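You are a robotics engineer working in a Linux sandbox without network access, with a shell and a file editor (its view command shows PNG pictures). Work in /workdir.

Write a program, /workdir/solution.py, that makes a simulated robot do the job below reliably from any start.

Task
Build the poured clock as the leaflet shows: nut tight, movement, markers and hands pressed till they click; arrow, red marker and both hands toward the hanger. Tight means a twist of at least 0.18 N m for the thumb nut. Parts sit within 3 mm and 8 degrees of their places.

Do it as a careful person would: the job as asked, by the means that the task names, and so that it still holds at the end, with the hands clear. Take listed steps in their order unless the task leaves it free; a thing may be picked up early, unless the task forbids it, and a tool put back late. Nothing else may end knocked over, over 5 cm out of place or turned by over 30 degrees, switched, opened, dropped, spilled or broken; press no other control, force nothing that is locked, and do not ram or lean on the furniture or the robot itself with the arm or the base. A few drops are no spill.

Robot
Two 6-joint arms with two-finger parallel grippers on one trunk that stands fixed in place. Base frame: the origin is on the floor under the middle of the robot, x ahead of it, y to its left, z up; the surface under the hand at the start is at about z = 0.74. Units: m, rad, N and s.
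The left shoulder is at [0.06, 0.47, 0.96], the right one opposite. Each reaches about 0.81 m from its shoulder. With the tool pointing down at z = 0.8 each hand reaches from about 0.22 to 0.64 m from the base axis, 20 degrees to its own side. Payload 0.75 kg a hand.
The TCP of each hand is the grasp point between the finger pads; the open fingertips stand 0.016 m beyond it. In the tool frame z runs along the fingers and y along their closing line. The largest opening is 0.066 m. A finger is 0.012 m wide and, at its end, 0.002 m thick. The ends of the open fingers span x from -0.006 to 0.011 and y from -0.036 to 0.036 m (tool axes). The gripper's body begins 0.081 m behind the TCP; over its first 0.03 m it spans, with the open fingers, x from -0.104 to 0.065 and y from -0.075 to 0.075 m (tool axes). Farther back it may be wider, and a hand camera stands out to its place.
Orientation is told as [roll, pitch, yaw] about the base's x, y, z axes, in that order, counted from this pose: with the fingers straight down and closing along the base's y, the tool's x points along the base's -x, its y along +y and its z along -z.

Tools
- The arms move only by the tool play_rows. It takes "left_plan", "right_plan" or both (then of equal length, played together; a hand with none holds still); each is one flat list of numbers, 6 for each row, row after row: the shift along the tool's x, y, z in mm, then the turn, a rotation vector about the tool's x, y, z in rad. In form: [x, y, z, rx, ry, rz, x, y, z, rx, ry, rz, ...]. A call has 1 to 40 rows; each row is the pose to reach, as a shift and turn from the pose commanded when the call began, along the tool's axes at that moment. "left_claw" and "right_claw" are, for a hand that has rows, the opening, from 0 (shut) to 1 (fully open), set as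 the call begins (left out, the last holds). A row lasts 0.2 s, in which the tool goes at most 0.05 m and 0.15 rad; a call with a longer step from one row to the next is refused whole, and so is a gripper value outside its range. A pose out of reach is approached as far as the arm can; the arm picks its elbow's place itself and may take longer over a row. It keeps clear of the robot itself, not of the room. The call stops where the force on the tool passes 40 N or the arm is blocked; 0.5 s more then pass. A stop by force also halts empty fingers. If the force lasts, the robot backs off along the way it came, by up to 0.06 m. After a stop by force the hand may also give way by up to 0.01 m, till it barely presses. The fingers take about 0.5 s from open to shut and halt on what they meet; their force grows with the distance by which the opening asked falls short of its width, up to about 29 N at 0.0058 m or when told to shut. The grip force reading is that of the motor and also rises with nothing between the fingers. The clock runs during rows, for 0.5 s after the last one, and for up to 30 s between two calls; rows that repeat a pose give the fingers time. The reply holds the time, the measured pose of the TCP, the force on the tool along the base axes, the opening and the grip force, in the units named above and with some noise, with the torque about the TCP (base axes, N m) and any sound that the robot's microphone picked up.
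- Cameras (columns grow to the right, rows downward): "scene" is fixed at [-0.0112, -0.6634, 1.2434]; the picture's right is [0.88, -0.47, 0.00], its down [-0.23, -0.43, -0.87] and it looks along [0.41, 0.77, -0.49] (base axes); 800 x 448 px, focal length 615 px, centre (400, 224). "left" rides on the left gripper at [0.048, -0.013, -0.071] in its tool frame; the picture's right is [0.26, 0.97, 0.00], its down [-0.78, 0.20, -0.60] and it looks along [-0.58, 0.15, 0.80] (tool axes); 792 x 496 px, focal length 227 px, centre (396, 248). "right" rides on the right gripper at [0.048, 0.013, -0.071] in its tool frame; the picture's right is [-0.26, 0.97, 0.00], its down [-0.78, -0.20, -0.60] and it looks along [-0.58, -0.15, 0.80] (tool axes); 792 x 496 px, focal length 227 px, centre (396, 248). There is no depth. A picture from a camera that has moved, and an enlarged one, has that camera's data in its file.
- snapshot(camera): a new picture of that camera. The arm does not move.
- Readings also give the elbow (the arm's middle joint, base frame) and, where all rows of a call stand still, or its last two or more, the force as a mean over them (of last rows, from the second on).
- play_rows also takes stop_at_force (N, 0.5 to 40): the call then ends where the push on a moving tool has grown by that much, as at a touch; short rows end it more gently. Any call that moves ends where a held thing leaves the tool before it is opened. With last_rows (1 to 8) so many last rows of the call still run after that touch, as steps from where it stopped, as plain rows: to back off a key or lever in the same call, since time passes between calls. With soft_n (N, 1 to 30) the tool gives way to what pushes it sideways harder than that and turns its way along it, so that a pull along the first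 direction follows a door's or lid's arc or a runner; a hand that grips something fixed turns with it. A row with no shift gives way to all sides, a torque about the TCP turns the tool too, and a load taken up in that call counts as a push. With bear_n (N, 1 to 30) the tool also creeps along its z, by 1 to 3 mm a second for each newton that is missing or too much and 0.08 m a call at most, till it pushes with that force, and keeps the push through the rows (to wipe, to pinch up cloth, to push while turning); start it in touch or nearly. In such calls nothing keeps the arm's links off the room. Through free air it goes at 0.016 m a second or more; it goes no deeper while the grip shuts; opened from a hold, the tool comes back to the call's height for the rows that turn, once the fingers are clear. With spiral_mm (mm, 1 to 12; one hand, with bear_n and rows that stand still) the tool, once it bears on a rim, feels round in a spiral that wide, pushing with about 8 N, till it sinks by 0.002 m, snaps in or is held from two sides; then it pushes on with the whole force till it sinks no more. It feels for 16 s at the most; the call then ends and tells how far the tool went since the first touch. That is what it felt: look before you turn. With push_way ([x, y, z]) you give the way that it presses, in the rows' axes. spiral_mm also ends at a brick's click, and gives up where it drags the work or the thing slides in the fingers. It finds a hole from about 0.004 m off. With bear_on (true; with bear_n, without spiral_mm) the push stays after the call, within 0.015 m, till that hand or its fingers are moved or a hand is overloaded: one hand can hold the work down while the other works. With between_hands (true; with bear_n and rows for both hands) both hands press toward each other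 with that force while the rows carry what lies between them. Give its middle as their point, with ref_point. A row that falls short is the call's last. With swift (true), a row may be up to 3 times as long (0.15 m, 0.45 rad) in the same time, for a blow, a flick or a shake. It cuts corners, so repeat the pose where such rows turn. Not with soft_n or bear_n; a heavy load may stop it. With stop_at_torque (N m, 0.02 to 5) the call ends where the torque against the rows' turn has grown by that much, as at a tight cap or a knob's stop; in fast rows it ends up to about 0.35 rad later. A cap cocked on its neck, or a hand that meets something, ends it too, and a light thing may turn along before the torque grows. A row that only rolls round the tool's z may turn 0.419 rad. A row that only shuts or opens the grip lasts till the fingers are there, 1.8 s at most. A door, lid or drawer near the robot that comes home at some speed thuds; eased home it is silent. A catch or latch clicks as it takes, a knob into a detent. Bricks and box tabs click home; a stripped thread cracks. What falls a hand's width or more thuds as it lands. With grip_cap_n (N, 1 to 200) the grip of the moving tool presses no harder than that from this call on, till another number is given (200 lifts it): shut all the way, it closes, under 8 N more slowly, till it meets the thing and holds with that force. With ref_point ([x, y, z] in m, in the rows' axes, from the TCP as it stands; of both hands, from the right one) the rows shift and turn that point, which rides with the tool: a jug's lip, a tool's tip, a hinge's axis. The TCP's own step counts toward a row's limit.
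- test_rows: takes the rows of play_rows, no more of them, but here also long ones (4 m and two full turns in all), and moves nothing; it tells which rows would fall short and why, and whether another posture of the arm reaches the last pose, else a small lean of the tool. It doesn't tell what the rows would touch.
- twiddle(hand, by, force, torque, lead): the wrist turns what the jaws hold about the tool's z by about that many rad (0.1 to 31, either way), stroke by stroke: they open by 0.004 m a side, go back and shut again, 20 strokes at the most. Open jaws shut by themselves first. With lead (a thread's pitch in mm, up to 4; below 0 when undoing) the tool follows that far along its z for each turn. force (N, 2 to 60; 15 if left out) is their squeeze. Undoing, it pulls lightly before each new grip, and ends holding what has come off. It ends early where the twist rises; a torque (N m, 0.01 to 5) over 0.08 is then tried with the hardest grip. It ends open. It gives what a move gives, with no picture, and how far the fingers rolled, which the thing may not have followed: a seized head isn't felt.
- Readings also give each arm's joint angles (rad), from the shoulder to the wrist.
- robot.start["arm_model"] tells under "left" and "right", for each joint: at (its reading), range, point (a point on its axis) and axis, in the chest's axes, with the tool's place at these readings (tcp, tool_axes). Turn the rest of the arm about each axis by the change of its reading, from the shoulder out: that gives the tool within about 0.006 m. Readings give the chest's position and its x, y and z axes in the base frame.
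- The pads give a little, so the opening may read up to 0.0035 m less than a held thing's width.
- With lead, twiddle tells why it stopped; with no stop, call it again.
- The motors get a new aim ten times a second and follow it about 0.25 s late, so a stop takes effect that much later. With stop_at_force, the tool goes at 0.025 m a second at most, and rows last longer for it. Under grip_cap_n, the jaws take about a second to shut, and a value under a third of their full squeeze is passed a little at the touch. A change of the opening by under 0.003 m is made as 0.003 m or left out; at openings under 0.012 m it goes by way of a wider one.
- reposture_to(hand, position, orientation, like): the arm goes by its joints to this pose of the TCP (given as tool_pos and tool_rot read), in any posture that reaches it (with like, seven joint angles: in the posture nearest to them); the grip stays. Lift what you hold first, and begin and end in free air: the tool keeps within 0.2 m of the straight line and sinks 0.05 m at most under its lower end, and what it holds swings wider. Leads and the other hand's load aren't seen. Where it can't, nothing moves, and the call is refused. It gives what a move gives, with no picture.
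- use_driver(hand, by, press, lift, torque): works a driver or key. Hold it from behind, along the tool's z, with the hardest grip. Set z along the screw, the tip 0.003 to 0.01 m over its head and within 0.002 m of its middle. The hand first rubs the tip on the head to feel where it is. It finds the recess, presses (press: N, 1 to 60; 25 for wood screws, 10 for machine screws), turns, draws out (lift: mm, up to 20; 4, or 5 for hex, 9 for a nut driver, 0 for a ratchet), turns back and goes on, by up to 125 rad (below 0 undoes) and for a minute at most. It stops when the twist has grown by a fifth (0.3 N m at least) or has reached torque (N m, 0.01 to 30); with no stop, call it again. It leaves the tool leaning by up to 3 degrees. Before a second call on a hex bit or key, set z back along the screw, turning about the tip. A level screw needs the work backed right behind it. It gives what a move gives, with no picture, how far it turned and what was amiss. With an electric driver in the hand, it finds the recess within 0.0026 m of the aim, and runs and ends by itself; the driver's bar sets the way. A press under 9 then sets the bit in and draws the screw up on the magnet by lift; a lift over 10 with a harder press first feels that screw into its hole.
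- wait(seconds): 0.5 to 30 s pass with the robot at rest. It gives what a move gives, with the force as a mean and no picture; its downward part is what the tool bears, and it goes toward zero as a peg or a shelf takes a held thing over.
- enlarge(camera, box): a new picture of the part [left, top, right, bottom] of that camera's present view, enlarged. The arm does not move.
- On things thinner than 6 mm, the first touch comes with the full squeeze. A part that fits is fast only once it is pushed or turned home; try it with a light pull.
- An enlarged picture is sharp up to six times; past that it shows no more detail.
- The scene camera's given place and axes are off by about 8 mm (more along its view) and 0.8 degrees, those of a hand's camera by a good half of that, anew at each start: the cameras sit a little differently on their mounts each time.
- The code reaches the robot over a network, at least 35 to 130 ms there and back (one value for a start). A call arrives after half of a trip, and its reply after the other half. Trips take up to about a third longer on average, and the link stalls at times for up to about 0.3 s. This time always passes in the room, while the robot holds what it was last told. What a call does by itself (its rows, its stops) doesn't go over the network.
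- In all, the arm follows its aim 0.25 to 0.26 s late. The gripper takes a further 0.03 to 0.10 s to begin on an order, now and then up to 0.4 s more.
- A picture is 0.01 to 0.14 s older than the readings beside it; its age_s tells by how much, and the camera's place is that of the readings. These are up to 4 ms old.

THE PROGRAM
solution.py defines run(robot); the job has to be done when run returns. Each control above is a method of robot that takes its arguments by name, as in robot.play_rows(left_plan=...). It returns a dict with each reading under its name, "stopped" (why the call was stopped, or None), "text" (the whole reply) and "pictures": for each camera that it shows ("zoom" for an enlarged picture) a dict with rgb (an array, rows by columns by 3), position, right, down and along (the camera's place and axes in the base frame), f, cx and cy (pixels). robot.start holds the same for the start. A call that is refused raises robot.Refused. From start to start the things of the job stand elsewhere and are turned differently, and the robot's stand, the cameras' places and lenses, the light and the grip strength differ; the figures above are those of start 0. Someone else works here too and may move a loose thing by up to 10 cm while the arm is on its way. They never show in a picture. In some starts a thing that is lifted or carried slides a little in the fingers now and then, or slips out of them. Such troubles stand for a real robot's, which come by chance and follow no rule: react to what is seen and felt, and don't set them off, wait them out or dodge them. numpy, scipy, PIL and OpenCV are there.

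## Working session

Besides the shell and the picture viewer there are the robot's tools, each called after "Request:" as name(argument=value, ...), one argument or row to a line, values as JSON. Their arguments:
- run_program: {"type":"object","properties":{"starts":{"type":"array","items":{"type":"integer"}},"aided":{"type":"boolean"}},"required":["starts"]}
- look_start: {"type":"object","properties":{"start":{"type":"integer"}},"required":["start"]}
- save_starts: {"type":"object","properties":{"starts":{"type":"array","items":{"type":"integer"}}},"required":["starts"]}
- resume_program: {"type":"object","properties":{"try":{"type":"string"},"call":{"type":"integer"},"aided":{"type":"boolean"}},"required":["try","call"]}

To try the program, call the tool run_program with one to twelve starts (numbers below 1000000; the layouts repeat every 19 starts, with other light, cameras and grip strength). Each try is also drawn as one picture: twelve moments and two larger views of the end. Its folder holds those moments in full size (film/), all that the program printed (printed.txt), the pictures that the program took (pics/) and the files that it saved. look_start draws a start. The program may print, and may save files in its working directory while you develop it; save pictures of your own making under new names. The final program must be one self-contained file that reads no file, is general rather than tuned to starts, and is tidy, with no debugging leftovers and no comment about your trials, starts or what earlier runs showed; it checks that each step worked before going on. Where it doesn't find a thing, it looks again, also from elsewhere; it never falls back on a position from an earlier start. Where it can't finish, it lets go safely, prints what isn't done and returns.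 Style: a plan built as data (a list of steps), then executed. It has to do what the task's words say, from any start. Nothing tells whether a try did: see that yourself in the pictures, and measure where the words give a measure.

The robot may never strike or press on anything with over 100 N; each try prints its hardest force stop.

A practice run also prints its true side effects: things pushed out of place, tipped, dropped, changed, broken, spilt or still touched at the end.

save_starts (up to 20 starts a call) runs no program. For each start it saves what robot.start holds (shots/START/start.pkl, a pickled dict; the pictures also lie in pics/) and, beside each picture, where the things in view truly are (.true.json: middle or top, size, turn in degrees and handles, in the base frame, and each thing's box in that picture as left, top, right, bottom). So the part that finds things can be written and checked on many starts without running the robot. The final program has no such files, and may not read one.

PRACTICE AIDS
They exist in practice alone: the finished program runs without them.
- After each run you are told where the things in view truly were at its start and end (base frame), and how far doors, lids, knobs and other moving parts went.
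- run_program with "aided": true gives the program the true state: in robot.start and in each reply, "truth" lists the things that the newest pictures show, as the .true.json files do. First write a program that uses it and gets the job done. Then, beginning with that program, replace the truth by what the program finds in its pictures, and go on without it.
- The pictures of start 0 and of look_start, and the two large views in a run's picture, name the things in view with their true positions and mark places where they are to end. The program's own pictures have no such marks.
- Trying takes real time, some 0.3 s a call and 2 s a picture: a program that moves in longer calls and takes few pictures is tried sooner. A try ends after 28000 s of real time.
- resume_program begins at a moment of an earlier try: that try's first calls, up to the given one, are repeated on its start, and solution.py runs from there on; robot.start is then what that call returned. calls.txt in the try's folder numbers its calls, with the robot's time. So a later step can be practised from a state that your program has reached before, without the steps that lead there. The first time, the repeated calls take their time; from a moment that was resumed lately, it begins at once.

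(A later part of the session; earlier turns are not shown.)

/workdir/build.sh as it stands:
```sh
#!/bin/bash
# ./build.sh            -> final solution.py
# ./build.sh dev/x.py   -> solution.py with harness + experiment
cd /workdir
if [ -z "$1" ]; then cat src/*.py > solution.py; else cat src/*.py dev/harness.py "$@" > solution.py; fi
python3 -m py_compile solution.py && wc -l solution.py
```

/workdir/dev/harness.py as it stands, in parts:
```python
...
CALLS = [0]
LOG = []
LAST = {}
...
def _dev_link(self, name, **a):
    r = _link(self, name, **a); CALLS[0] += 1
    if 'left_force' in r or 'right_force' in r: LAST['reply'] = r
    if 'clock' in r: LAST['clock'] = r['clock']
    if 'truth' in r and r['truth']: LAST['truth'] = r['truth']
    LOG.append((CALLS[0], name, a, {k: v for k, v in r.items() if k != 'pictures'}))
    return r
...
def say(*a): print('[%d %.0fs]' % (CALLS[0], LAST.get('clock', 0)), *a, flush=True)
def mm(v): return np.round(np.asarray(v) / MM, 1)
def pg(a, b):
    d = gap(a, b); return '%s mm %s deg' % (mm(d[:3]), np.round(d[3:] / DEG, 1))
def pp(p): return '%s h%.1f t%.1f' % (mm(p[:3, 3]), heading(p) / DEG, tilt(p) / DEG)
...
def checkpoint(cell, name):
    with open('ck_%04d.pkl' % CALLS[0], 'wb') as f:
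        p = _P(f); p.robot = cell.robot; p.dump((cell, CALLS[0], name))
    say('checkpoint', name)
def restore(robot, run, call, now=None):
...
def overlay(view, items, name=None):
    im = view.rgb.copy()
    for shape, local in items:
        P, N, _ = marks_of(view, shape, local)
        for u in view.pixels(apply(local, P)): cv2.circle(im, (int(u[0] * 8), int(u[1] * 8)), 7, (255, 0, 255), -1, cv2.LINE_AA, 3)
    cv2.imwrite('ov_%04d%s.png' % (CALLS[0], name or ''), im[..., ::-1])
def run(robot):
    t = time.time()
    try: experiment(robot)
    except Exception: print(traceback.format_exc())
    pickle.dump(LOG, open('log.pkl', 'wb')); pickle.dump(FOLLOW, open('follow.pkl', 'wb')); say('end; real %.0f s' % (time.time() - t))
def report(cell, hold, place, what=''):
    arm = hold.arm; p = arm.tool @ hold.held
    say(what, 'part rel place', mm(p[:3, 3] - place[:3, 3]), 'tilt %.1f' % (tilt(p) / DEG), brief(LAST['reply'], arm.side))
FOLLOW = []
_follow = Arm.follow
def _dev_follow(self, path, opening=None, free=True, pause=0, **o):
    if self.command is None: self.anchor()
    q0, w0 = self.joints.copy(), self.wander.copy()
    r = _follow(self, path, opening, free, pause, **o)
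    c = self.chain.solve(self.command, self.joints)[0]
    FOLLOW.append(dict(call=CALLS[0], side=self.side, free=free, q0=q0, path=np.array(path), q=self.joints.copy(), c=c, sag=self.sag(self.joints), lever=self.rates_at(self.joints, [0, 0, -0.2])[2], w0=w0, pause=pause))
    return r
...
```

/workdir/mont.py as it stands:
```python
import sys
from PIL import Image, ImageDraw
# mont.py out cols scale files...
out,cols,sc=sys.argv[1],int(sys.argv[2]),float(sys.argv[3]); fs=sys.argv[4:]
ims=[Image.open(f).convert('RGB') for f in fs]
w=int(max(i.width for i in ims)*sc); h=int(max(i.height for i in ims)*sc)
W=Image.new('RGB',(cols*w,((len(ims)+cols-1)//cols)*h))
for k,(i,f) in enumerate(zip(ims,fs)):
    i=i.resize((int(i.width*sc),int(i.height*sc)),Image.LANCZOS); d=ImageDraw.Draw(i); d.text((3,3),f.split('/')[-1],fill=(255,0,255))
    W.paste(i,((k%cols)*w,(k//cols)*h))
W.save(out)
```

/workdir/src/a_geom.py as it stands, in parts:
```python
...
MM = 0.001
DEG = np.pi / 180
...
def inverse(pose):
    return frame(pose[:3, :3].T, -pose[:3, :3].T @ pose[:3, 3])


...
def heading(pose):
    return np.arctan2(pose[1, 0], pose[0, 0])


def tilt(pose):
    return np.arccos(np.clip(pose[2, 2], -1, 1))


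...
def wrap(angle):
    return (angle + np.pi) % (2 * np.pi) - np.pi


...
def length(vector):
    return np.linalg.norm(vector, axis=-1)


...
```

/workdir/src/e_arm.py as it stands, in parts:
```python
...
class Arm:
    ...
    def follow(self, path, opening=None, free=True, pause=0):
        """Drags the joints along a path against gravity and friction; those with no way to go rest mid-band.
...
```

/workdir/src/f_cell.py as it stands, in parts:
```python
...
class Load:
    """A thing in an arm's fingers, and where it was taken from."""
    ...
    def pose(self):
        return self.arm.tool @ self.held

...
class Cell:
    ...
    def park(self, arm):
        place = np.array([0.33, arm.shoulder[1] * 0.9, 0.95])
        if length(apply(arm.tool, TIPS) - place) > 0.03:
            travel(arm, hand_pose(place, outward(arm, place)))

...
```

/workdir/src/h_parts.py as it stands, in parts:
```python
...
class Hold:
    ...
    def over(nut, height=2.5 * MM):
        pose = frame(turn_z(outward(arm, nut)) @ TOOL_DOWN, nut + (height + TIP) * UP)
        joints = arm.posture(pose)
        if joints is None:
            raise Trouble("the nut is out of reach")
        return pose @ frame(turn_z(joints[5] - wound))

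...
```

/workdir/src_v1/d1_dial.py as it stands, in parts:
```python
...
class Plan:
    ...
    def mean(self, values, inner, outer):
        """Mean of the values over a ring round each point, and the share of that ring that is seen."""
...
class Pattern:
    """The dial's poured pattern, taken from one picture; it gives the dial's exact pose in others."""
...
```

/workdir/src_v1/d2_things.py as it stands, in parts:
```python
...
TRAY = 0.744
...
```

```bash
cd /workdir && python3 - <<'E'
p='dev/harness.py'; s=open(p).read()
s=s[:s.index('def report(')]+s[s.index('FOLLOW = []'):]
s=s.replace("def _dev_follow(self, path, opening=None, free=True, pause=0, **o):","def _dev_follow(self, path, opening=None, free=True, pause=0):").replace("_follow(self, path, opening, free, pause, **o)","_follow(self, path, opening, free, pause)")
s=s.replace("    LOG.append((CALLS[0]","    LAST['cell'] = self\n    if r.get('heard') or r.get('stopped'): say('   !!', name, r.get('heard'), r.get('stopped'))\n    LOG.append((CALLS[0]")
s=s.replace("p.dump((cell, CALLS[0], name))\n    say('checkpoint', name)","p.dump((cell, CALLS[0], name))")
s=s.replace("def run(robot):","_real_run = run\ndef run(robot):")
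s=s.replace("cv2.imwrite('ov_%04d%s.png' % (CALLS[0], name or ''), im[..., ::-1])","cv2.imwrite('ov_%04d%s.jpg' % (CALLS[0], name or ''), im[..., ::-1])")
s+='''
def after(owner, name):
    def deco(f):
        orig = globals()[name] if owner is None else getattr(owner, name)
        def g(*a, **k):
            r = orig(*a, **k); f(r, *a, **k); return r
        if owner is None: globals()[name] = g
        else: setattr(owner, name, g)
    return deco
def near_truth(pose, key=''):
    T = [t for t in LAST.get('truth', []) if key in t['name']]
    if not T: return ''
    t = min(T, key=lambda t: length(np.array(t['centre'][:2]) - pose[:2, 3]))
    return '| true %s %s h%.0f t%.0f z%s' % (t['name'], t['centre'][:2], wrap((t['yaw'] + 90) * DEG) / DEG, t['tilt'], t['foot_top_z'])
def F(arm):
    r = LAST['reply']; return 'F%s w%.1f' % (r[arm.side + '_force'], arm.opening / MM)
def rel(what, arm):
    load = LAST['cell'].load; seat = LAST.get('seat')
    if load and seat is not None: say('      %-8s' % what, mm(load.pose[:3, 3] - seat[:3, 3]), 'tilt %.1f h%.1f' % (tilt(load.pose) / DEG, wrap(heading(load.pose) - heading(seat)) / DEG), F(arm))
_feel = feel_in
def feel_in(load, seat, mouth):
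    LAST['seat'] = seat; return _feel(load, seat, mouth)
after(Arm, 'line_up')(lambda r, arm, *a: rel('lined', arm))
after(Arm, 'lower')(lambda r, arm, g, p, b: rel('lower %.0f' % (b / MM), arm))
after(Arm, 'push')(lambda r, arm, p, *f, **k: rel('push %.0f' % max(f), arm))
_refit = Load.refit
def _dev_refit(self, view):
    before = self.held
    try: s = _refit(self, view)
    except Trouble: overlay(view, [(self.shape, inverse(self.arm.mount) @ self.held)], 'bad'); raise
    say('    refit', pg(before, self.held), 'q%.2f n%d' % (s.quality, s.count)); overlay(view, [(self.shape, s.local)]); return s
Load.refit = _dev_refit
_find = Pattern.find
def _dev_find(self, view, guess, *a):
    s = _find(self, view, guess, *a); say('    dial', s and '%s | %s n%d' % (pp(s.pose), pg(guess, s.pose), s.count)); return s
Pattern.find = _dev_find
after(None, 'approach')(lambda r, arm, guess, *a: say('   located', pp(r), 'moved', mm(r[:3, 3] - guess[:3, 3]), near_truth(r)))
_take = take
def take(arm, grasp, *a, **k):
    try: _take(arm, grasp, *a, **k)
    finally: say('   take', pg(grasp, arm.tool), F(arm))
after(None, 'plan_hold')(lambda h, *a: say('   hold', h.arm.side, 'pitch %.0f first %.0f last %.0f cost %.1f' % (h.pitch / DEG, h.first / DEG, h.last / DEG, h.cost)))
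after(None, 'survey')(lambda r, cell, spot: say('   survey', spot, [(k.name[:8], tuple(int(v) for v in mm(p[:3, 3]))) for k, p in cell.parts]))
after(None, 'look_at_nut')(lambda r, cell, *a: say('   nut', mm(r - cell.dial[:3, 3]), 'twist', cell.left.twist))
after(None, 'nip_up')(lambda r, arm, f: say('   nip', r, 'friction', f, 'twists', [l[3]['left_ft_torque'][2] for l in LOG[-10:] if 'left_ft_torque' in l[3]]))
after(None, 'free_lane')(lambda r, cell: say('   lane', r))
after(None, 'find_mount')(lambda r, v, n: say('   mount', pg(n, r[0]), 'q%.2f' % r[1]))
after(None, 'calibrate')(lambda r, cell, arm, *a: say('   errors', arm.side, np.round(arm.errors[:9] * 1e3, 1)))
after(None, 'fit_case')(lambda s, v, p: say('   fit_case', s and '%s q%.2f n%d' % (pp(s.pose), s.quality, s.count), s and near_truth(s.pose, 'case')))
after(None, 'fit_movement')(lambda s, v, p: say('   fit_movement', s and '%s q%.2f n%d' % (pp(s.pose), s.quality, s.count), s and near_truth(s.pose, 'movem')))
after(None, 'fit_dial')(lambda s, v, p: say('   fit_dial', s and '%s q%.2f n%d' % (pp(s.pose), s.quality, s.count), s and near_truth(s.pose, 'dial')))
after(Cell, 'recover')(lambda r, cell: say('   recovered'))
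_carry = carry_out
STOP = [None]
class _Stop(Exception): pass
def carry_out(cell, name, *a):
    names = [s[0] for s in PLAN]
    if name in names:
        k = names.index(name)
        if CALLS[0]: checkpoint(cell, k)
        if STOP[0] is not None and k >= STOP[0]: raise _Stop
        say('==== STEP', k, name); LAST['seat'] = None
    return _carry(cell, name, *a)
def go_on(cell, first, stop=None):
    STOP[0] = stop
    try:
        for step in PLAN[first:]:
            if not carry_out(cell, *step): say('FAILED'); break
        for arm in cell.arms: cell.park(arm)
    except _Stop: pass
def resume(robot, run, call, stop=None):
    cell = restore(robot, run, call); go_on(cell, LAST['name'], stop)
def full(robot, stop=None):
    STOP[0] = stop
    try: _real_run(robot)
    except _Stop: pass
'''
open(p,'w').write(s)
E
cat > dev/x.py <<'E'
def experiment(robot):
    cell = restore(robot, '024_start0', 220)
    cell.load = None; cell.parts = []; cell.tray_edge = edge = -0.07
    cell.spots = [np.array([x, edge + y, TRAY]) for x, y in ((0.40, -0.11), (0.54, -0.12), (0.68, -0.12), (0.32, -0.15), (0.42, -0.28), (0.60, -0.28), (0.52, 0.05))]
    del PLAN[14:21]
    go_on(cell, 9)
E
./build.sh dev/x.py
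```

```text
1866 solution.py
```

Request:
resume_program(
  try="024_start0",
  call=220,
  aided=true,
)

```text
start 0: the program ran to its end; ended at 542 s after 250 calls; force stops 0; side effects: none; picture: runs/028_start0/film.png
truly, at the start (base frame, m): clock case middle [0.391, 0.11, 0.753], turned -78.0 degrees; poured dial middle [0.447, 0.381, 0.792], turned -81.0 degrees; rubber washer middle [0.442, -0.126, 0.754], turned 89.0 degrees; clock movement middle [0.291, 0.356, 0.771], turned -81.0 degrees; thumb nut middle [0.496, -0.149, 0.748], turned -31.0 degrees; twelve marker middle [0.285, -0.224, 0.75], turned 89.0 degrees; hour marker middle [0.334, -0.277, 0.75], turned 89.0 degrees; hour marker middle [0.287, -0.12, 0.75], turned 89.0 degrees; quarter marker middle [0.336, -0.173, 0.75], turned 89.0 degrees; hour marker middle [0.385, -0.226, 0.75], turned 89.0 degrees; hour marker middle [0.284, -0.276, 0.75], turned 89.0 degrees; quarter marker middle [0.387, -0.122, 0.75], turned 89.0 degrees; hour marker middle [0.286, -0.172, 0.75], turned 89.0 degrees; hour marker middle [0.335, -0.225, 0.75], turned 89.0 degrees; quarter marker middle [0.384, -0.278, 0.75], turned 89.0 degrees; hour marker middle [0.337, -0.121, 0.75], turned 89.0 degrees
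truly, at the end (base frame, m): clock case middle [0.353, 0.064, 0.753], turned -64.0 degrees; poured dial middle [0.332, 0.053, 0.769], turned -64.0 degrees; rubber washer middle [0.332, 0.054, 0.774], turned 95.0 degrees; clock movement middle [0.328, 0.051, 0.775], turned -64.0 degrees; thumb nut middle [0.332, 0.053, 0.78], turned -63.0 degrees; twelve marker middle [0.402, 0.087, 0.778], turned 90.0 degrees; hour marker middle [0.334, -0.277, 0.75], turned 89.0 degrees; hour marker middle [0.287, -0.12, 0.75], turned 89.0 degrees; quarter marker middle [0.262, 0.019, 0.778], turned 87.0 degrees; hour marker middle [0.385, -0.226, 0.75], turned 89.0 degrees; hour marker middle [0.284, -0.276, 0.75], turned 89.0 degrees; quarter marker middle [0.298, 0.123, 0.778], turned 98.0 degrees; hour marker middle [0.337, 0.131, 0.778], turned 87.0 degrees; hour marker middle [0.335, -0.225, 0.75], turned 89.0 degrees; quarter marker middle [0.366, -0.017, 0.778], turned 89.0 degrees; hour marker middle [0.337, -0.119, 0.75], turned 89.0 degrees
-0.1  6.8] tilt 1.6 h0.1 F[0.5, 1.2, 4.7] w11.6
[434 498s]       lower 7  [-0.8 -1.2  2.8] tilt 1.7 h0.1 F[1.4, 2.4, 1.9] w11.6
[435 500s]    !! play_rows snap None
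[435 500s]       push 20  [-1.1 -2.1  0.8] tilt 1.7 h-0.0 F[4.3, 6.1, -1.9] w11.9
[437 502s] ==== STEP 14 press on the hour hand
[437 502s]    hold right pitch 12 first 10 last 37 cost 0.5
[439 505s]    located [ 433.  -209.9  743.9] h-1.9 t0.0 moved [ 1.2  0.2 -2. ] | true hour marker [0.385, -0.226] h179 t0 z[0.744, 0.755]
[442 508s]    take [ 0.7 -0.3 -0.5] mm [-0.2 -0.1 -0.1] deg F[-0.9, -2.5, 2.7] w16.5
[444 511s]     refit [-0.1  0.2 -0.9] mm [ 0.2 -0.3  0.3] deg q0.76 n81
[444 511s]     dial [321.7  49.2 772.3] h24.8 t0.1 | [-0.3 -0.3  0.3] mm [0.  0.  0.1] deg n193
[446 512s]       lined    [ 1.5  1.4 15.7] tilt 1.7 h0.3 F[3.6, 6.5, -0.2] w16.5
[447 513s]       lower 5  [ 0.1 -0.1  6.4] tilt 1.4 h0.3 F[0.6, 1.7, 3.4] w16.5
[448 515s]       push 20  [-2.1 -3.1  1.4] tilt 1.2 h0.1 F[-0.5, -2.5, -2.4] w15.9
[449 517s]    !! play_rows snap None
[449 517s]       push 28  [-3.7 -3.4 -3.4] tilt 0.6 h-0.0 F[5.9, 11.5, -0.5] w15.9
[451 519s] ==== STEP 15 press on the minute hand
[451 519s]    hold right pitch 12 first 20 last 47 cost 0.3
[453 522s]    located [ 431.1 -274.6  742.4] h-2.0 t0.0 moved [ 0.9  0.1 -1.7] | true hour marker [0.385, -0.226] h179 t0 z[0.744, 0.755]
[456 524s]    take [-0.5  0.8 -1.2] mm [-0.2 -0.2  0.2] deg F[-1.0, 0.4, 2.1] w12.5
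[458 528s]     refit [-0.3 -0.  -1.8] mm [-0.  -0.4 -1.6] deg q0.66 n54
[458 528s]     dial [319.9  46.5 771.9] h25.0 t0.0 | [-1.8 -2.7 -0.4] mm [ 0.  -0.   0.2] deg n204
[459 529s]       lined    [0.2 0.1 9.7] tilt 0.5 h0.1 F[-3.2, -6.3, 1.0] w12.5
[460 530s]       lower 5  [ 0.1 -1.4  5.6] tilt 0.1 h-0.1 F[-3.3, -5.6, 6.3] w12.5
[461 531s]       lower 7  [ 0.2 -1.2  5.6] tilt 0.2 h-0.1 F[-4.3, -7.3, 5.8] w12.5
[462 532s]       lower -4 [ 0.6 -0.6  8.2] tilt 0.3 h-0.0 F[6.6, 12.4, -2.6] w12.5
[463 532s]     refit [ 0.4  0.2 -1. ] mm [ 0.2 -0.  -0. ] deg q0.79 n66
[463 532s]     dial [320.   46.8 772. ] h25.0 t0.0 | [0.1 0.3 0.1] mm [ 0.1 -0.  -0. ] deg n194
[464 533s]       lined    [-0.5  1.2  9.1] tilt 0.9 h-0.1 F[1.8, 1.7, 0.9] w12.5
[465 534s]       lower 5  [-0.9 -0.4  5.9] tilt 0.6 h-0.1 F[-1.7, -3.8, 3.7] w12.5
[466 535s]       lower 7  [-0.6 -0.4  3.6] tilt 0.6 h-0.1 F[-0.7, -1.5, 2.8] w12.5
[467 536s]    !! play_rows snap None
[467 536s]       push 20  [-0.8 -0.9  0.6] tilt 0.5 h-0.2 F[4.1, 7.6, -2.8] w12.5
[470 542s] end; real 566 s
```

```bash
cd /workdir && cut -c1-330 runs/028_start0/printed.txt | head -300 | sed 's/play_rows//' | cut -c1-170 | awk 'NR<=230'
```

```text
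[220 0s] ==== STEP 9 press on the red marker
[222 282s]    survey [ 0.4   -0.18   0.744] [('white ma', (369, -181, 745)), ('white ma', (321, -128, 745)), ('white ma', (316, -283, 745)), ('brass ma', (366, -285, 743)
[224 286s]    survey [ 0.54  -0.19   0.744] [('white ma', (369, -181, 745)), ('white ma', (321, -128, 745)), ('white ma', (316, -283, 745)), ('brass ma', (366, -285, 743)
[226 289s]    survey [ 0.68  -0.19   0.744] [('white ma', (369, -181, 745)), ('white ma', (321, -128, 745)), ('white ma', (316, -283, 745)), ('brass ma', (366, -285, 743)
[228 292s]    survey [ 0.32  -0.22   0.744] [('brass ma', (371, -129, 743)), ('white ma', (739, -134, 746)), ('white ma', (703, -205, 746)), ('red mark', (267, -230, 742)
[228 292s]    hold right pitch 28 first 60 last 60 cost 1.9
[230 297s]    located [ 267.  -230.3  743.3] h60.0 t0.0 moved [-0.4 -0.3  0.4] | true twelve marker [0.285, -0.224] h179 t0 z[0.744, 0.755]
[233 300s]    take [-0.1  0.1 -0.1] mm [ 0.  -0.2 -0.2] deg F[0.5, 1.0, 1.0] w15.7
[235 303s]     refit [ 0.1  0.  -0.6] mm [ 0.1 -0.2  0.4] deg q0.78 n38
[235 303s]     dial [328.2  57.8 772. ] h24.8 t0.1 | [ 0.5 -1.3  0.6] mm [ 0.  -0.1 -0.4] deg n143
[238 306s]       lined    [ 1.3  1.4 12.7] tilt 0.6 h0.0 F[0.3, 1.9, -0.6] w15.7
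[239 307s]       lower 5  [ 0.  -0.3  4.5] tilt 0.1 h-0.1 F[-2.4, -5.6, 4.0] w15.7
[240 308s]       lower 7  [ 0.  -0.1  4.4] tilt 0.1 h0.0 F[1.5, 1.1, 4.0] w15.7
[241 309s]       lower -4 [-0.6 -0.3  6.8] tilt 0.3 h-0.2 F[8.5, 13.9, -3.6] w15.7
[242 309s]     refit [ 0.1  0.1 -0.2] mm [-0.1  0.3  0.5] deg q0.88 n43
[242 309s]     dial [327.6  57.4 772. ] h24.5 t0.1 | [-0.6 -0.4 -0. ] mm [-0.   0.1 -0.2] deg n120
[245 311s]       lined    [0.2 0.6 8.7] tilt 0.5 h-0.1 F[4.4, 7.0, -3.6] w15.7
[246 312s]       lower 5  [-0.4 -0.4  4.6] tilt 0.3 h-0.1 F[-5.1, -7.9, 3.9] w15.7
[247 313s]       lower 7  [-0.3 -0.2  3.3] tilt 0.3 h-0.1 F[1.5, 0.9, 2.9] w15.7
[248 314s]       lower -4 [-0.3 -0.7  4. ] tilt 0.3 h-0.1 F[3.4, 4.4, -6.2] w15.7
[249 314s]     refit [ 0.1  0.  -0.2] mm [ 0.  -0.1 -0.2] deg q0.76 n37
[249 314s]     dial [327.4  57.3 772.2] h24.5 t0.0 | [-0.2 -0.2  0.2] mm [ 0.1 -0.1 -0.1] deg n124
[251 316s]       lined    [-0.2  0.7  8.2] tilt 0.6 h0.1 F[7.1, 9.5, -4.9] w15.7
[252 317s]       lower 5  [-0.8  1.2  5.8] tilt 1.0 h0.1 F[0.7, 0.6, 5.8] w15.7
[253 318s]       lower 7  [-0.7  1.9  5.7] tilt 1.3 h0.2 F[4.6, 6.2, 6.8] w15.7
[254 319s]       lower -4 [-1.   2.6  9.6] tilt 1.5 h0.3 F[6.6, 10.4, -4.1] w15.7
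[255 319s]     refit [-0.2 -0.1  0.3] mm [-0.1 -0.  -0.2] deg q0.84 n41
[255 319s]     dial [327.1  56.9 772.1] h24.5 t0.1 | [-0.3 -0.4 -0. ] mm [-0.1  0.1  0.1] deg n127
[260 323s]       lined    [ 1.6  2.  12.4] tilt 1.1 h0.2 F[5.1, 7.5, -0.1] w15.7
[261 324s]       lower 5  [ 0.1 -0.5  4.8] tilt 0.5 h0.4 F[-2.2, -5.9, 3.9] w15.7
[262 325s]       lower 7  [ 0.2 -0.4  4.6] tilt 0.6 h0.4 F[-1.1, -2.9, 4.7] w15.7
[263 326s]       lower -4 [-0.4 -0.4  6.5] tilt 0.6 h0.5 F[8.4, 12.7, -3.1] w15.7
[264 326s]     refit [-0.   0.   0.1] mm [-0.  -0.3  0. ] deg q0.82 n40
[264 326s]     dial [327.4  57.2 772. ] h24.5 t0.1 | [ 0.3  0.3 -0.2] mm [ 0.1 -0.1  0. ] deg n128
[266 327s]       lined    [-0.1  0.4  8.6] tilt 1.5 h-0.1 F[9.7, 12.4, -4.2] w15.7
[267 328s]       lower 5  [-0.3 -0.7  4.9] tilt 1.6 h0.1 F[0.3, 0.3, 2.5] w15.7
[268 329s]       lower 7  [-0.8 -1.7  0.9] tilt 1.8 h0.1 F[-0.4, -1.8, 3.4] w15.7
[269 331s]    !!  snap None
[269 331s]       push 20  [-2.  -3.9 -0.5] tilt 1.4 h0.3 F[8.7, 9.9, -1.1] w15.7
[271 333s] ==== STEP 10 press on the brass marker at 9
[271 333s]    hold right pitch 24 first 60 last 70 cost 1.6
[273 335s]    located [ 370.9 -129.7  743.6] h60.0 t0.0 moved [-0.6  0.3 -0.2] | true quarter marker [0.387, -0.122] h179 t0 z[0.744, 0.755]
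[277 339s]    take [-1.7  0.8 -1.5] mm [ 0.1  0.  -0. ] deg F[1.2, 0.5, 2.2] w15.7
[279 342s]     refit [-0.2  0.1 -0.5] mm [-0.1 -0.  -0.1] deg q0.91 n42
[279 342s]     dial [325.4  55.1 772. ] h23.5 t0.0 | [-2.  -2.1  0.1] mm [-0.  -0.1 -1.1] deg n125
[284 346s]       lined    [0.3 2.5 9.9] tilt 1.0 h0.1 F[4.7, 11.3, -2.5] w15.7
[285 347s]       lower 5  [-0.2  0.7  6.5] tilt 0.6 h0.1 F[0.9, 1.2, 3.1] w15.7
[286 348s]       lower 7  [-0.5 -0.5  4. ] tilt 0.5 h0.1 F[1.8, 2.8, 0.9] w15.7
[287 349s]       lower -4 [-0.9 -0.1 10.5] tilt 0.9 h0.0 F[6.0, 13.7, -4.2] w15.7
[288 349s]     refit [-0.1 -0.1  0.1] mm [-0.1  0.1 -0.2] deg q0.98 n45
[288 349s]     dial [325.1  55.  772.2] h23.8 t0.0 | [-0.3 -0.1  0.2] mm [-0.   0.1  0.3] deg n139
[289 350s]       lined    [ 0.2  0.9 10.8] tilt 1.1 h-0.1 F[3.0, 6.1, -1.4] w15.7
[290 351s]       lower 5  [-0.2 -1.   5.2] tilt 0.9 h-0.2 F[-0.1, -1.0, 3.2] w15.7
[291 352s]       lower 7  [-0.3 -0.9  2.7] tilt 1.1 h-0.1 F[1.9, 3.3, 2.5] w15.7
[292 354s]    !!  snap None
[292 354s]       push 20  [-1.9 -3.5 -0.4] tilt 0.6 h0.1 F[5.0, 8.3, -1.2] w15.7
[294 355s] ==== STEP 11 press on the brass marker at 6
[294 355s]    hold right pitch 0 first 110 last 110 cost 0.5
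[296 358s]    located [ 319.1 -179.8  743.9] h110.0 t0.0 moved [-0.1  0.   0.2] | true quarter marker [0.336, -0.173] h179 t0 z[0.744, 0.755]
[299 361s]    take [-0.3 -1.  -0.9] mm [-0.3  0.2 -0.1] deg F[-3.7, -2.8, 1.2] w15.7
[301 364s]     refit [ 0.5 -0.  -0.5] mm [0.3 0.1 0.1] deg q0.98 n47
[301 364s]     dial [324.6  53.2 771.9] h24.7 t0.2 | [-0.5 -1.8 -0.3] mm [ 0.1 -0.1  0.9] deg n95
[302 365s]       lined    [-0.2  0.9  9.8] tilt 1.1 h0.2 F[-3.5, -10.0, 2.2] w15.7
[303 366s]       lower 5  [-0.2 -0.5  3.7] tilt 1.2 h-0.1 F[-0.2, -2.1, 3.7] w15.7
[304 367s]       lower 7  [-0.4 -1.   1.2] tilt 1.2 h-0.1 F[-2.5, -5.8, 4.0] w15.7
[305 368s]    !!  snap None
[305 368s]       push 20  [-0.1 -0.8  0.2] tilt 0.8 h-0.5 F[-0.5, 0.0, -0.8] w15.7
[307 371s] ==== STEP 12 press on the brass marker at 3
[307 371s]    hold right pitch 0 first 10 last 10 cost 0.1
[309 375s]    located [ 365.3 -285.3  743.7] h10.0 t0.0 moved [-0.3  0.3  0.8] | true quarter marker [0.384, -0.278] h179 t0 z[0.744, 0.755]
[312 378s]    take [ 0.7  0.3 -0.4] mm [ 0.1 -0.4 -0.3] deg F[1.8, 0.5, 0.6] w15.9
[314 380s]     refit [-0.   0.1 -0.6] mm [ 0.1 -0.9 -0.5] deg q0.94 n46
[314 380s]     dial [324.2  52.8 772.1] h24.9 t0.4 | [-0.4 -0.4  0.2] mm [-0.   0.5  0.2] deg n99
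[317 383s]       lined    [0.  1.5 9.6] tilt 0.7 h-0.5 F[8.5, 10.8, -3.6] w15.9
[318 384s]       lower 5  [-0.8 -0.2  5.7] tilt 0.6 h-0.5 F[-2.9, -6.0, 4.8] w15.9
[319 385s]       lower 7  [-0.9 -0.7  1.5] tilt 0.6 h-0.5 F[1.7, 1.0, 4.5] w15.9
[320 386s]    !!  snap None
[320 386s]       push 20  [-2.3 -1.5  1.8] tilt 0.6 h-0.5 F[-6.5, -9.9, -1.7] w15.9
[322 388s] ==== STEP 13 press on the white marker at 10
[322 388s]    hold right pitch 28 first 60 last 70 cost 2.1
[324 393s]    located [ 321.  -128.3  744.1] h60.0 t0.0 moved [ 0.1 -0.1 -0.5] | true hour marker [0.337, -0.121] h179 t0 z[0.744, 0.755]
[330 398s]    take [-0.4  0.5  0.2] mm [-0.3  0.4 -0. ] deg F[-0.8, -0.7, 2.1] w11.9
[332 401s]     refit [ 0.3  0.3 -1.1] mm [-0.2 -0.2  0.9] deg q0.93 n39
[332 401s]     dial [323.4  51.4 772.1] h23.9 t0.0 | [-0.8 -1.3 -0.1] mm [-0.1 -0.4 -1. ] deg n119
[336 404s]       lined    [-0.4  0.9  7.7] tilt 1.1 h-0.0 F[5.3, 10.7, -2.6] w11.9
[337 405s]       lower 5  [-0.7 -0.4  5.6] tilt 0.9 h0.1 F[-2.6, -4.5, 2.9] w11.9
[338 406s]       lower 7  [-0.3 -0.6  4.6] tilt 1.1 h0.1 F[1.6, 1.9, 2.8] w11.9
[339 407s]       lower -4 [-0.6 -0.9  5.1] tilt 1.0 h0.2 F[3.1, 5.2, -5.0] w11.9
[340 407s]     refit [ 0.1  0.1 -0.1] mm [-0.1  0.4  0.1] deg q0.67 n29
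[340 407s]     dial [323.3  51.3 772. ] h23.9 t0.1 | [-0.1 -0.1 -0. ] mm [0.  0.1 0. ] deg n117
[343 410s]       lined    [-0.1  1.1  8.7] tilt 1.2 h-0.1 F[1.5, 1.6, -1.9] w11.9
[344 411s]       lower 5  [-1.4  0.5  6.3] tilt 1.1 h-0.1 F[-3.9, -9.5, 3.3] w11.9
[345 412s]       lower 7  [-1.1  0.9  6.2] tilt 1.3 h-0.1 F[3.3, 6.0, 7.0] w11.9
[346 413s]       lower -4 [-2.3  0.   7.8] tilt 1.2 h-0.1 F[6.9, 14.1, -4.3] w11.9
[347 413s]     refit [-0.1 -0.1  0.2] mm [-0.1  0.6 -0.4] deg q0.60 n25
[347 413s]     dial [323.4  51.3 772.1] h23.8 t0.0 | [0.1 0.  0. ] mm [-0.  -0.1 -0.1] deg n120
[352 417s]       lined    [ 1.1  0.9 12.9] tilt 1.3 h-0.2 F[1.1, 1.2, -0.2] w11.9
[353 418s]       lower 5  [ 0.7 -0.   6.4] tilt 1.2 h-0.3 F[-1.4, -4.1, 6.5] w11.9
[354 419s]       lower 7  [1.6 1.4 6. ] tilt 1.5 h-0.4 F[1.2, 1.0, 6.9] w11.9
[355 420s]       lower -4 [ 1.3 -0.1  6.4] tilt 1.6 h-0.4 F[6.6, 10.6, -3.9] w11.9
[356 420s]     refit [ 0.2  0.  -0.1] mm [0.  1.6 0.2] deg q0.63 n27
[356 420s]     dial [323.4  51.3 772.1] h23.8 t0.0 | [ 0.  -0.1  0. ] mm [-0.   0.   0.1] deg n118
[359 422s]       lined    [0.7 0.7 7.8] tilt 1.6 h-0.0 F[4.3, 7.4, -2.3] w11.9
[360 423s]       lower 5  [0.1 1.1 6.2] tilt 1.3 h-0.2 F[-1.5, -2.3, 4.7] w11.9
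[361 424s]       lower 7  [0.2 1.5 6.2] tilt 1.3 h-0.2 F[1.4, 1.3, 4.9] w11.9
[362 425s]       lower -4 [0.4 1.2 7.9] tilt 1.3 h-0.2 F[7.5, 14.3, -4.2] w11.9
[363 425s]     refit [0.  0.  0.1] mm [-0.1  0.8  0.7] deg q0.55 n24
[363 425s]     dial [323.3  51.5 772. ] h23.8 t0.1 | [-0.1  0.3 -0.1] mm [ 0.1 -0.1 -0.1] deg n116
[368 430s]       lined    [ 0.3  1.5 10.7] tilt 1.2 h-0.1 F[-0.3, -2.6, -2.7] w11.9
[369 430s]       lower 5  [-1.4  0.2  5.8] tilt 1.3 h-0.2 F[-3.8, -7.1, 4.4] w11.9
[370 431s]       lower 7  [-1.   1.5  5.8] tilt 1.5 h-0.0 F[2.1, 3.6, 6.8] w11.9
[371 432s]       lower -4 [-1.9  0.5  7.7] tilt 1.6 h-0.1 F[7.0, 13.1, -3.9] w11.9
[372 432s]     refit [ 0.3  0.1 -0.5] mm [-0.   1.5  0.1] deg q0.55 n24
[372 432s]     dial [322.7  50.9 772.2] h23.9 t0.0 | [-0.6 -0.7  0.2] mm [-0.1  0.   0.2] deg n121
[375 435s]       lined    [ 1.2  0.8 10.2] tilt 1.8 h-0.1 F[4.1, 7.2, -3.4] w11.9
[376 436s]       lower 5  [1.  0.4 6.2] tilt 2.0 h-0.1 F[-0.2, -0.8, 5.9] w11.9
[377 437s]       lower 7  [1.7 1.5 6.2] tilt 2.4 h-0.2 F[2.8, 2.6, 6.2] w11.9
[378 438s]       lower -4 [2.3 1.8 8.7] tilt 2.7 h-0.2 F[6.8, 11.5, -5.4] w11.9
[379 438s]     refit [ 0.1  0.1 -0.2] mm [-0.   0.5  0.2] deg q0.52 n23
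[379 438s]     dial [322.9  51.1 772. ] h24.0 t0.0 | [ 0.2  0.2 -0.2] mm [0.1 0.  0. ] deg n118
[382 440s]       lined    [ 1.   1.8 11.8] tilt 1.5 h-0.0 F[0.9, 0.9, -0.5] w11.9
[383 441s]       lower 5  [0.9 0.6 6.2] tilt 1.4 h-0.1 F[0.5, -1.1, 5.4] w11.9
[384 442s]       lower 7  [0.9 0.6 6.2] tilt 1.4 h-0.1 F[-2.8, -5.3, 7.3] w11.9
[385 443s]       lower -4 [0.4 0.2 7.4] tilt 1.3 h-0.2 F[7.0, 11.9, -4.6] w11.9
[386 443s]     refit [ 0.   0.  -0.1] mm [ 0.  -0.   0.1] deg q0.53 n24
[386 443s]     dial [322.7  50.8 772.3] h24.2 t0.0 | [-0.2 -0.3  0.3] mm [-0.1  0.   0.2] deg n117
[391 447s]       lined    [-0.5  0.6  9.3] tilt 1.5 h0.0 F[6.4, 11.6, -3.2] w11.9
[392 448s]       lower 5  [-1.1 -0.6  5.2] tilt 1.2 h-0.2 F[-1.0, -1.7, 4.7] w11.9
[393 449s]       lower 7  [-0.9 -0.6  3.7] tilt 1.3 h-0.2 F[1.9, 1.5, 3.8] w11.9
[394 450s]       lower -4 [ 0.1 -0.1  7.9] tilt 1.7 h-0.3 F[6.2, 9.1, -5.0] w11.9
[395 450s]     refit [-0.1 -0.1  0.2] mm [ 0.   0.1 -0.1] deg q0.55 n24
[395 450s]     dial [322.9  50.9 771.9] h24.1 t0.1 | [ 0.2  0.1 -0.5] mm [ 0.  -0.1 -0. ] deg n118
[395 450s]       lined    [-0.  -0.1  8.2] tilt 1.7 h-0.2 F[6.2, 9.1, -5.0] w11.9
[396 451s]       lower 5  [-0.7 -1.2  5.5] tilt 1.7 h-0.3 F[1.3, -0.2, 4.3] w11.9
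[397 452s]       lower 7  [-1.1 -1.4  3.3] tilt 1.8 h-0.3 F[1.9, 3.5, 3.2] w11.9
[398 453s]       lower -4 [-2.8 -1.5  6.3] tilt 1.7 h-0.3 F[4.1, 8.4, -4.9] w11.9
press on the white marker at 10: the white marker does not find its seat
[404 461s]    recovered
[404 461s]    hold left pitch 20 first -70 last 0 cost 1.8
press on the white marker at 10: the white marker is no longer where it was
[409 471s]    recovered
[409 471s]    hold right pitch 28 first 60 last 70 cost 2.0
[412 478s]    located [ 268.8 -178.7  743.9] h60.0 t0.0 moved [-0.3 -0.  -2. ] | true hour marker [0.286, -0.172] h179 t0 z[0.744, 0.755]
[415 480s]    take [1.  0.2 1.1] mm [ 0.  -0.5 -0.2] deg F[-1.2, 0.1, 3.4] w11.6
[417 484s]     refit [-0.6 -0.2 -0.1] mm [ 0.8  0.3 -6.4] deg q0.73 n30
[417 484s]     dial [321.9  49.5 772. ] h24.7 t0.1 | [-1.  -1.4  0.2] mm [-0.1  0.   0.6] deg n122
[419 486s]       lined    [0.9 1.1 9.9] tilt 1.8 h-0.3 F[4.2, 8.3, -2.2] w11.6
[420 487s]       lower 5  [ 1.1 -0.3  6.3] tilt 1.9 h-0.5 F[-0.7, -2.1, 3.1] w11.6
[421 488s]       lower 7  [ 1.1 -0.2  6.2] tilt 1.9 h-0.5 F[-1.9, -6.0, 5.5] w11.6
[422 489s]       lower -4 [ 0.9 -1.6  8.1] tilt 2.0 h-0.7 F[5.4, 10.1, -3.3] w11.6
[423 489s]     refit [ 0.1 -0.1 -0.5] mm [ 0.2 -0.4 -2.1] deg q0.86 n38
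[423 489s]     dial [322.   49.4 772.1] h24.7 t0.1 | [ 0.1 -0.   0.1] mm [ 0. -0. -0.] deg n119
[425 491s]       lined    [1.1 0.6 9.5] tilt 1.3 h-0.3 F[2.4, 5.0, -1.8] w11.6
[426 492s]       lower 5  [ 1.  -0.6  6.7] tilt 1.3 h-0.3 F[-0.2, -1.1, 4.7] w11.6
[427 492s]       lower 7  [ 1.2 -0.5  6.7] tilt 1.3 h-0.3 F[-2.4, -4.8, 5.8] w11.6
[428 494s]       lower -4 [ 0.1 -0.2  8.7] tilt 1.0 h-0.4 F[4.9, 12.2, -3.2] w11.6
[429 494s]     refit [ 0.1  0.  -0.4] mm [-0.  -0.2 -0.7] deg q0.88 n38
[429 494s]     dial [322.   49.5 772. ] h24.7 t0.1 | [ 0.   0.  -0.1] mm [-0.   0.1  0.1] deg n117
[432 496s]       lined    [0.1 0.5 9.6] tilt 1.6 h0.2 F[2.8, 4.7, -1.1] w11.6
[433 497s]       lower 5  [-0.2 -0.1  6.8] tilt 1.6 h0.1 F[0.5, 1.2, 4.7] w11.6
[434 498s]       lower 7  [-0.8 -1.2  2.8] tilt 1.7 h0.1 F[1.4, 2.4, 1.9] w11.6
[435 500s]    !!  snap None
[435 500s]       push 20  [-1.1 -2.1  0.8] tilt 1.7 h-0.0 F[4.3, 6.1, -1.9] w11.9
[437 502s] ==== STEP 14 press on the hour hand
[437 502s]    hold right pitch 12 first 10 last 37 cost 0.5
[439 505s]    located [ 433.  -209.9  743.9] h-1.9 t0.0 moved [ 1.2  0.2 -2. ] | true hour marker [0.385, -0.226] h179 t0 z[0.744, 0.755]
[442 508s]    take [ 0.7 -0.3 -0.5] mm [-0.2 -0.1 -0.1] deg F[-0.9, -2.5, 2.7] w16.5
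[444 511s]     refit [-0.1  0.2 -0.9] mm [ 0.2 -0.3  0.3] deg q0.76 n81
[444 511s]     dial [321.7  49.2 772.3] h24.8 t0.1 | [-0.3 -0.3  0.3] mm [0.  0.  0.1] deg n193
[446 512s]       lined    [ 1.5  1.4 15.7] tilt 1.7 h0.3 F[3.6, 6.5, -0.2] w16.5
[447 513s]       lower 5  [ 0.1 -0.1  6.4] tilt 1.4 h0.3 F[0.6, 1.7, 3.4] w16.5
[448 515s]       push 20  [-2.1 -3.1  1.4] tilt 1.2 h0.1 F[-0.5, -2.5, -2.4] w15.9
[449 517s]    !!  snap None
[449 517s]       push 28  [-3.7 -3.4 -3.4] tilt 0.6 h-0.0 F[5.9, 11.5, -0.5] w15.9
[451 519s] ==== STEP 15 press on the minute hand
[451 519s]    hold right pitch 12 first 20 last 47 cost 0.3
[453 522s]    located [ 431.1 -274.6  742.4] h-2.0 t0.0 moved [ 0.9  0.1 -1.7] | true hour marker [0.385, -0.226] h179 t0 z[0.744, 0.755]
[456 524s]    take [-0.5  0.8 -1.2] mm [-0.2 -0.2  0.2] deg F[-1.0, 0.4, 2.1] w12.5
[458 528s]     refit [-0.3 -0.  -1.8] mm [-0.  -0.4 -1.6] deg q0.66 n54
[458 528s]     dial [319.9  46.5 771.9] h25.0 t0.0 | [-1.8 -2.7 -0.4] mm [ 0.  -0.   0.2] deg n204
[459 529s]       lined    [0.2 0.1 9.7] tilt 0.5 h0.1 F[-3.2, -6.3, 1.0] w12.5
[460 530s]       lower 5  [ 0.1 -1.4  5.6] tilt 0.1 h-0.1 F[-3.3, -5.6, 6.3] w12.5
[461 531s]       lower 7  [ 0.2 -1.2  5.6] tilt 0.2 h-0.1 F[-4.3, -7.3, 5.8] w12.5
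[462 532s]       lower -4 [ 0.6 -0.6  8.2] tilt 0.3 h-0.0 F[6.6, 12.4, -2.6] w12.5
[463 532s]     refit [ 0.4  0.2 -1. ] mm [ 0.2 -0.  -0. ] deg q0.79 n66
[463 532s]     dial [320.   46.8 772. ] h25.0 t0.0 | [0.1 0.3 0.1] mm [ 0.1 -0.  -0. ] deg n194
[464 533s]       lined    [-0.5  1.2  9.1] tilt 0.9 h-0.1 F[1.8, 1.7, 0.9] w12.5
[465 534s]       lower 5  [-0.9 -0.4  5.9] tilt 0.6 h-0.1 F[-1.7, -3.8, 3.7] w12.5
[466 535s]       lower 7  [-0.6 -0.4  3.6] tilt 0.6 h-0.1 F[-0.7, -1.5, 2.8] w12.5
[467 536s]    !!  snap None
[467 536s]       push 20  [-0.8 -0.9  0.6] tilt 0.5 h-0.2 F[4.1, 7.6, -2.8] w12.5
[470 542s] end; real 566 s
```

View /workdir/runs/028_start0/film.png

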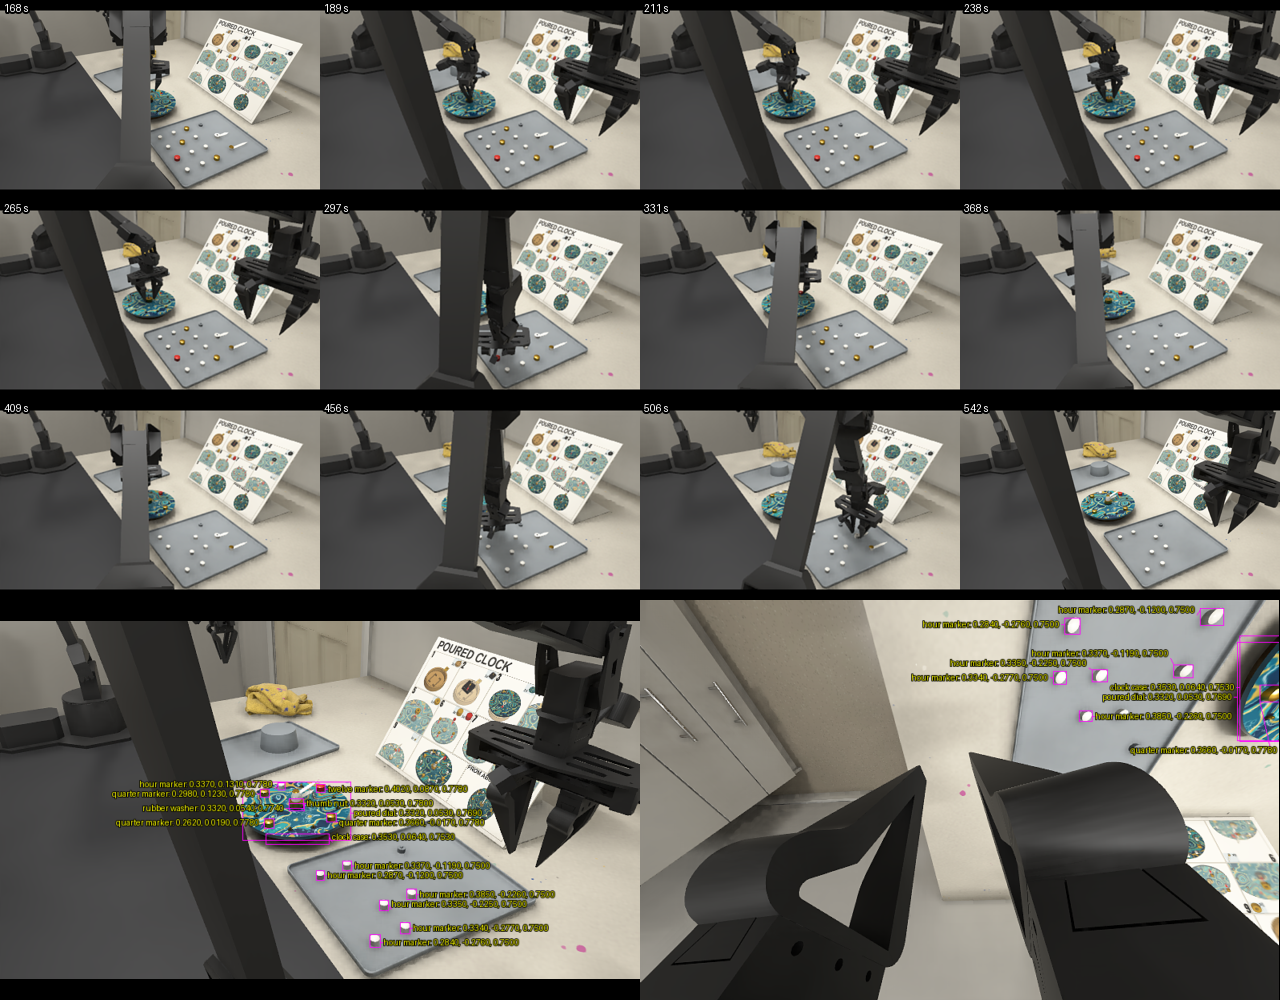

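```bash
cd /workdir && cat > dev/band.py <<'E'
import pickle,sys,glob,numpy as np
np.set_printoptions(precision=1,suppress=True,linewidth=170)
rows={}
for f in sys.argv[1:]:
  for r in pickle.load(open(f+'/follow.pkl','rb')):
    P=np.vstack([r['q0'],r['path']])
    for j in range(6):
        d=np.diff(P[:,j]); k=len(d); run=0; s=0
        while k>0:
            k-=1
            if abs(d[k])<1e-5: continue
            if s==0: s=np.sign(d[k])
            if np.sign(d[k])!=s: break
            run+=abs(d[k])
        if s and r['free'] and run>0.003 and abs(r['q'][j]-r['q0'][j])>0.001:
            rows.setdefault((f[-12:],r['side'],j),[]).append((s,run,r['lever'][j],(r['c'][j]-r['q'][j])*1e3,(r['q'][j]-P[-1,j])*1e3*s,r['pause']))
for key in sorted(rows):
    A=np.array(rows[key]); s,run,lev,lead,over,pause=A.T
    if len(A)<8: continue
    X=np.c_[np.ones(len(A)),s] if key[2] not in (1,2) else np.c_[lev,s]
    p=np.linalg.lstsq(X,lead,rcond=None)[0]; res=lead-X@p
    out='%s j%d n%d  centre/droop %.1f band %.1f rms %.1f'%(key[:2],key[2]+1,len(A),p[0],p[1],res.std())
    for name,m in (('small',run<0.02),('big',run>=0.02)):
        if m.sum()>3: out+=' | %s n%d band %.1f rms %.1f over %.1f'%(name,m.sum(),p[1]+(res*s)[m].mean(),res[m].std(),over[m].mean())
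    if key[2] in (1,2):
        X=np.c_[lev,s,s*np.abs(lev)]; p=np.linalg.lstsq(X,lead,rcond=None)[0]; out+=' | lever fit %s rms %.1f'%(p,(lead-X@p).std())
    print(out)
E
python3 dev/band.py runs/028_start0; grep survey runs/028_start0/printed.txt; python3 mont.py pics/m.png 3 0.66 runs/028_start0/ov_0332.jpg runs/028_start0/ov_0379.jpg runs/028_start0/ov_0417.jpg runs/028_start0/ov_0444.jpg runs/028_start0/ov_0458.jpg runs/028_start0/ov_0463.jpg; ls runs/028_start0/pics | grep png | tr '\n' ' '
```

```text
('s/028_start0', 'right') j1 n31  centre/droop -4.6 band 3.3 rms 5.3 | small n12 band 7.6 rms 5.0 over -2.4 | big n19 band 0.6 rms 5.3 over 4.7
('s/028_start0', 'right') j2 n65  centre/droop 23.2 band 14.3 rms 5.7 | small n22 band 14.8 rms 3.8 over -0.2 | big n43 band 14.1 rms 6.4 over -2.9 | lever fit [22.   3.7 22.6] rms 5.1
('s/028_start0', 'right') j3 n47  centre/droop 113.9 band 6.5 rms 12.6 | small n19 band 2.7 rms 10.0 over 8.4 | big n28 band 9.1 rms 14.0 over 2.4 | lever fit [113.8   5.6   3.9] rms 12.6
('s/028_start0', 'right') j4 n86  centre/droop -4.5 band 3.0 rms 11.4 | small n55 band 2.0 rms 8.3 over 1.3 | big n31 band 4.6 rms 15.4 over 0.2
('s/028_start0', 'right') j5 n96  centre/droop 4.9 band 2.8 rms 7.1 | small n53 band 1.9 rms 5.9 over 0.1 | big n43 band 3.9 rms 8.1 over -0.7
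('s/028_start0', 'right') j6 n78  centre/droop 1.2 band 4.4 rms 11.0 | small n50 band 3.9 rms 5.4 over 1.3 | big n28 band 5.3 rms 16.8 over 1.2
[222 282s]    survey [ 0.4   -0.18   0.744] [('white ma', (369, -181, 745)), ('white ma', (321, -128, 745)), ('white ma', (316, -283, 745)), ('brass ma', (366, -285, 743)), ('hour han', (433, -210, 745)), ('minute h', (431, -275, 742)), ('white ma', (318, -231, 745)), ('brass ma', (371, -129, 743)), ('brass ma', (319, -180, 744)), ('white ma', (367, -233, 744))]
[224 286s]    survey [ 0.54  -0.19   0.744] [('white ma', (369, -181, 745)), ('white ma', (321, -128, 745)), ('white ma', (316, -283, 745)), ('brass ma', (366, -285, 743)), ('hour han', (433, -210, 745)), ('minute h', (431, -275, 742)), ('white ma', (318, -231, 745)), ('brass ma', (371, -129, 743)), ('brass ma', (319, -180, 744)), ('white ma', (367, -233, 744)), ('white ma', (739, -134, 746)), ('white ma', (703, -205, 746))]
[226 289s]    survey [ 0.68  -0.19   0.744] [('white ma', (369, -181, 745)), ('white ma', (321, -128, 745)), ('white ma', (316, -283, 745)), ('brass ma', (366, -285, 743)), ('hour han', (433, -210, 745)), ('minute h', (431, -275, 742)), ('white ma', (318, -231, 745)), ('brass ma', (371, -129, 743)), ('brass ma', (319, -180, 744)), ('white ma', (367, -233, 744)), ('white ma', (739, -134, 746)), ('white ma', (703, -205, 746))]
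[228 292s]    survey [ 0.32  -0.22   0.744] [('brass ma', (371, -129, 743)), ('white ma', (739, -134, 746)), ('white ma', (703, -205, 746)), ('red mark', (267, -230, 742)), ('white ma', (271, -126, 745)), ('white ma', (320, -128, 744)), ('hour han', (431, -210, 745)), ('brass ma', (319, -179, 743)), ('minute h', (430, -274, 744)), ('white ma', (368, -181, 745)), ('white ma', (269, -178, 746)), ('white ma', (366, -233, 744)), ('white ma', (315, -283, 745)), ('brass ma', (365, -285, 742)), ('white ma', (317, -231, 745)), ('white ma', (265, -281, 745))]
267_zoom.png 269_zoom.png 271_zoom.png 273_zoom.png 276_zoom.png 281_zoom.png 288_zoom.png 296_zoom.png 302_zoom.png 311_zoom.png 321_zoom.png 327_zoom.png 337_zoom.png 345_zoom.png 350_zoom.png 359_zoom.png 364_zoom.png 375_zoom.png 383_zoom.png 391_zoom.png 399_zoom.png 408_zoom.png 415_zoom.png 425_zoom.png 432_zoom.png 439_zoom.png 448_zoom.png 461_zoom.png 466_zoom.png 472_zoom.png 478_zoom.png 484_zoom.png 494_zoom.png 500_zoom.png 509_zoom.png 514_zoom.png 519_zoom.png 
```

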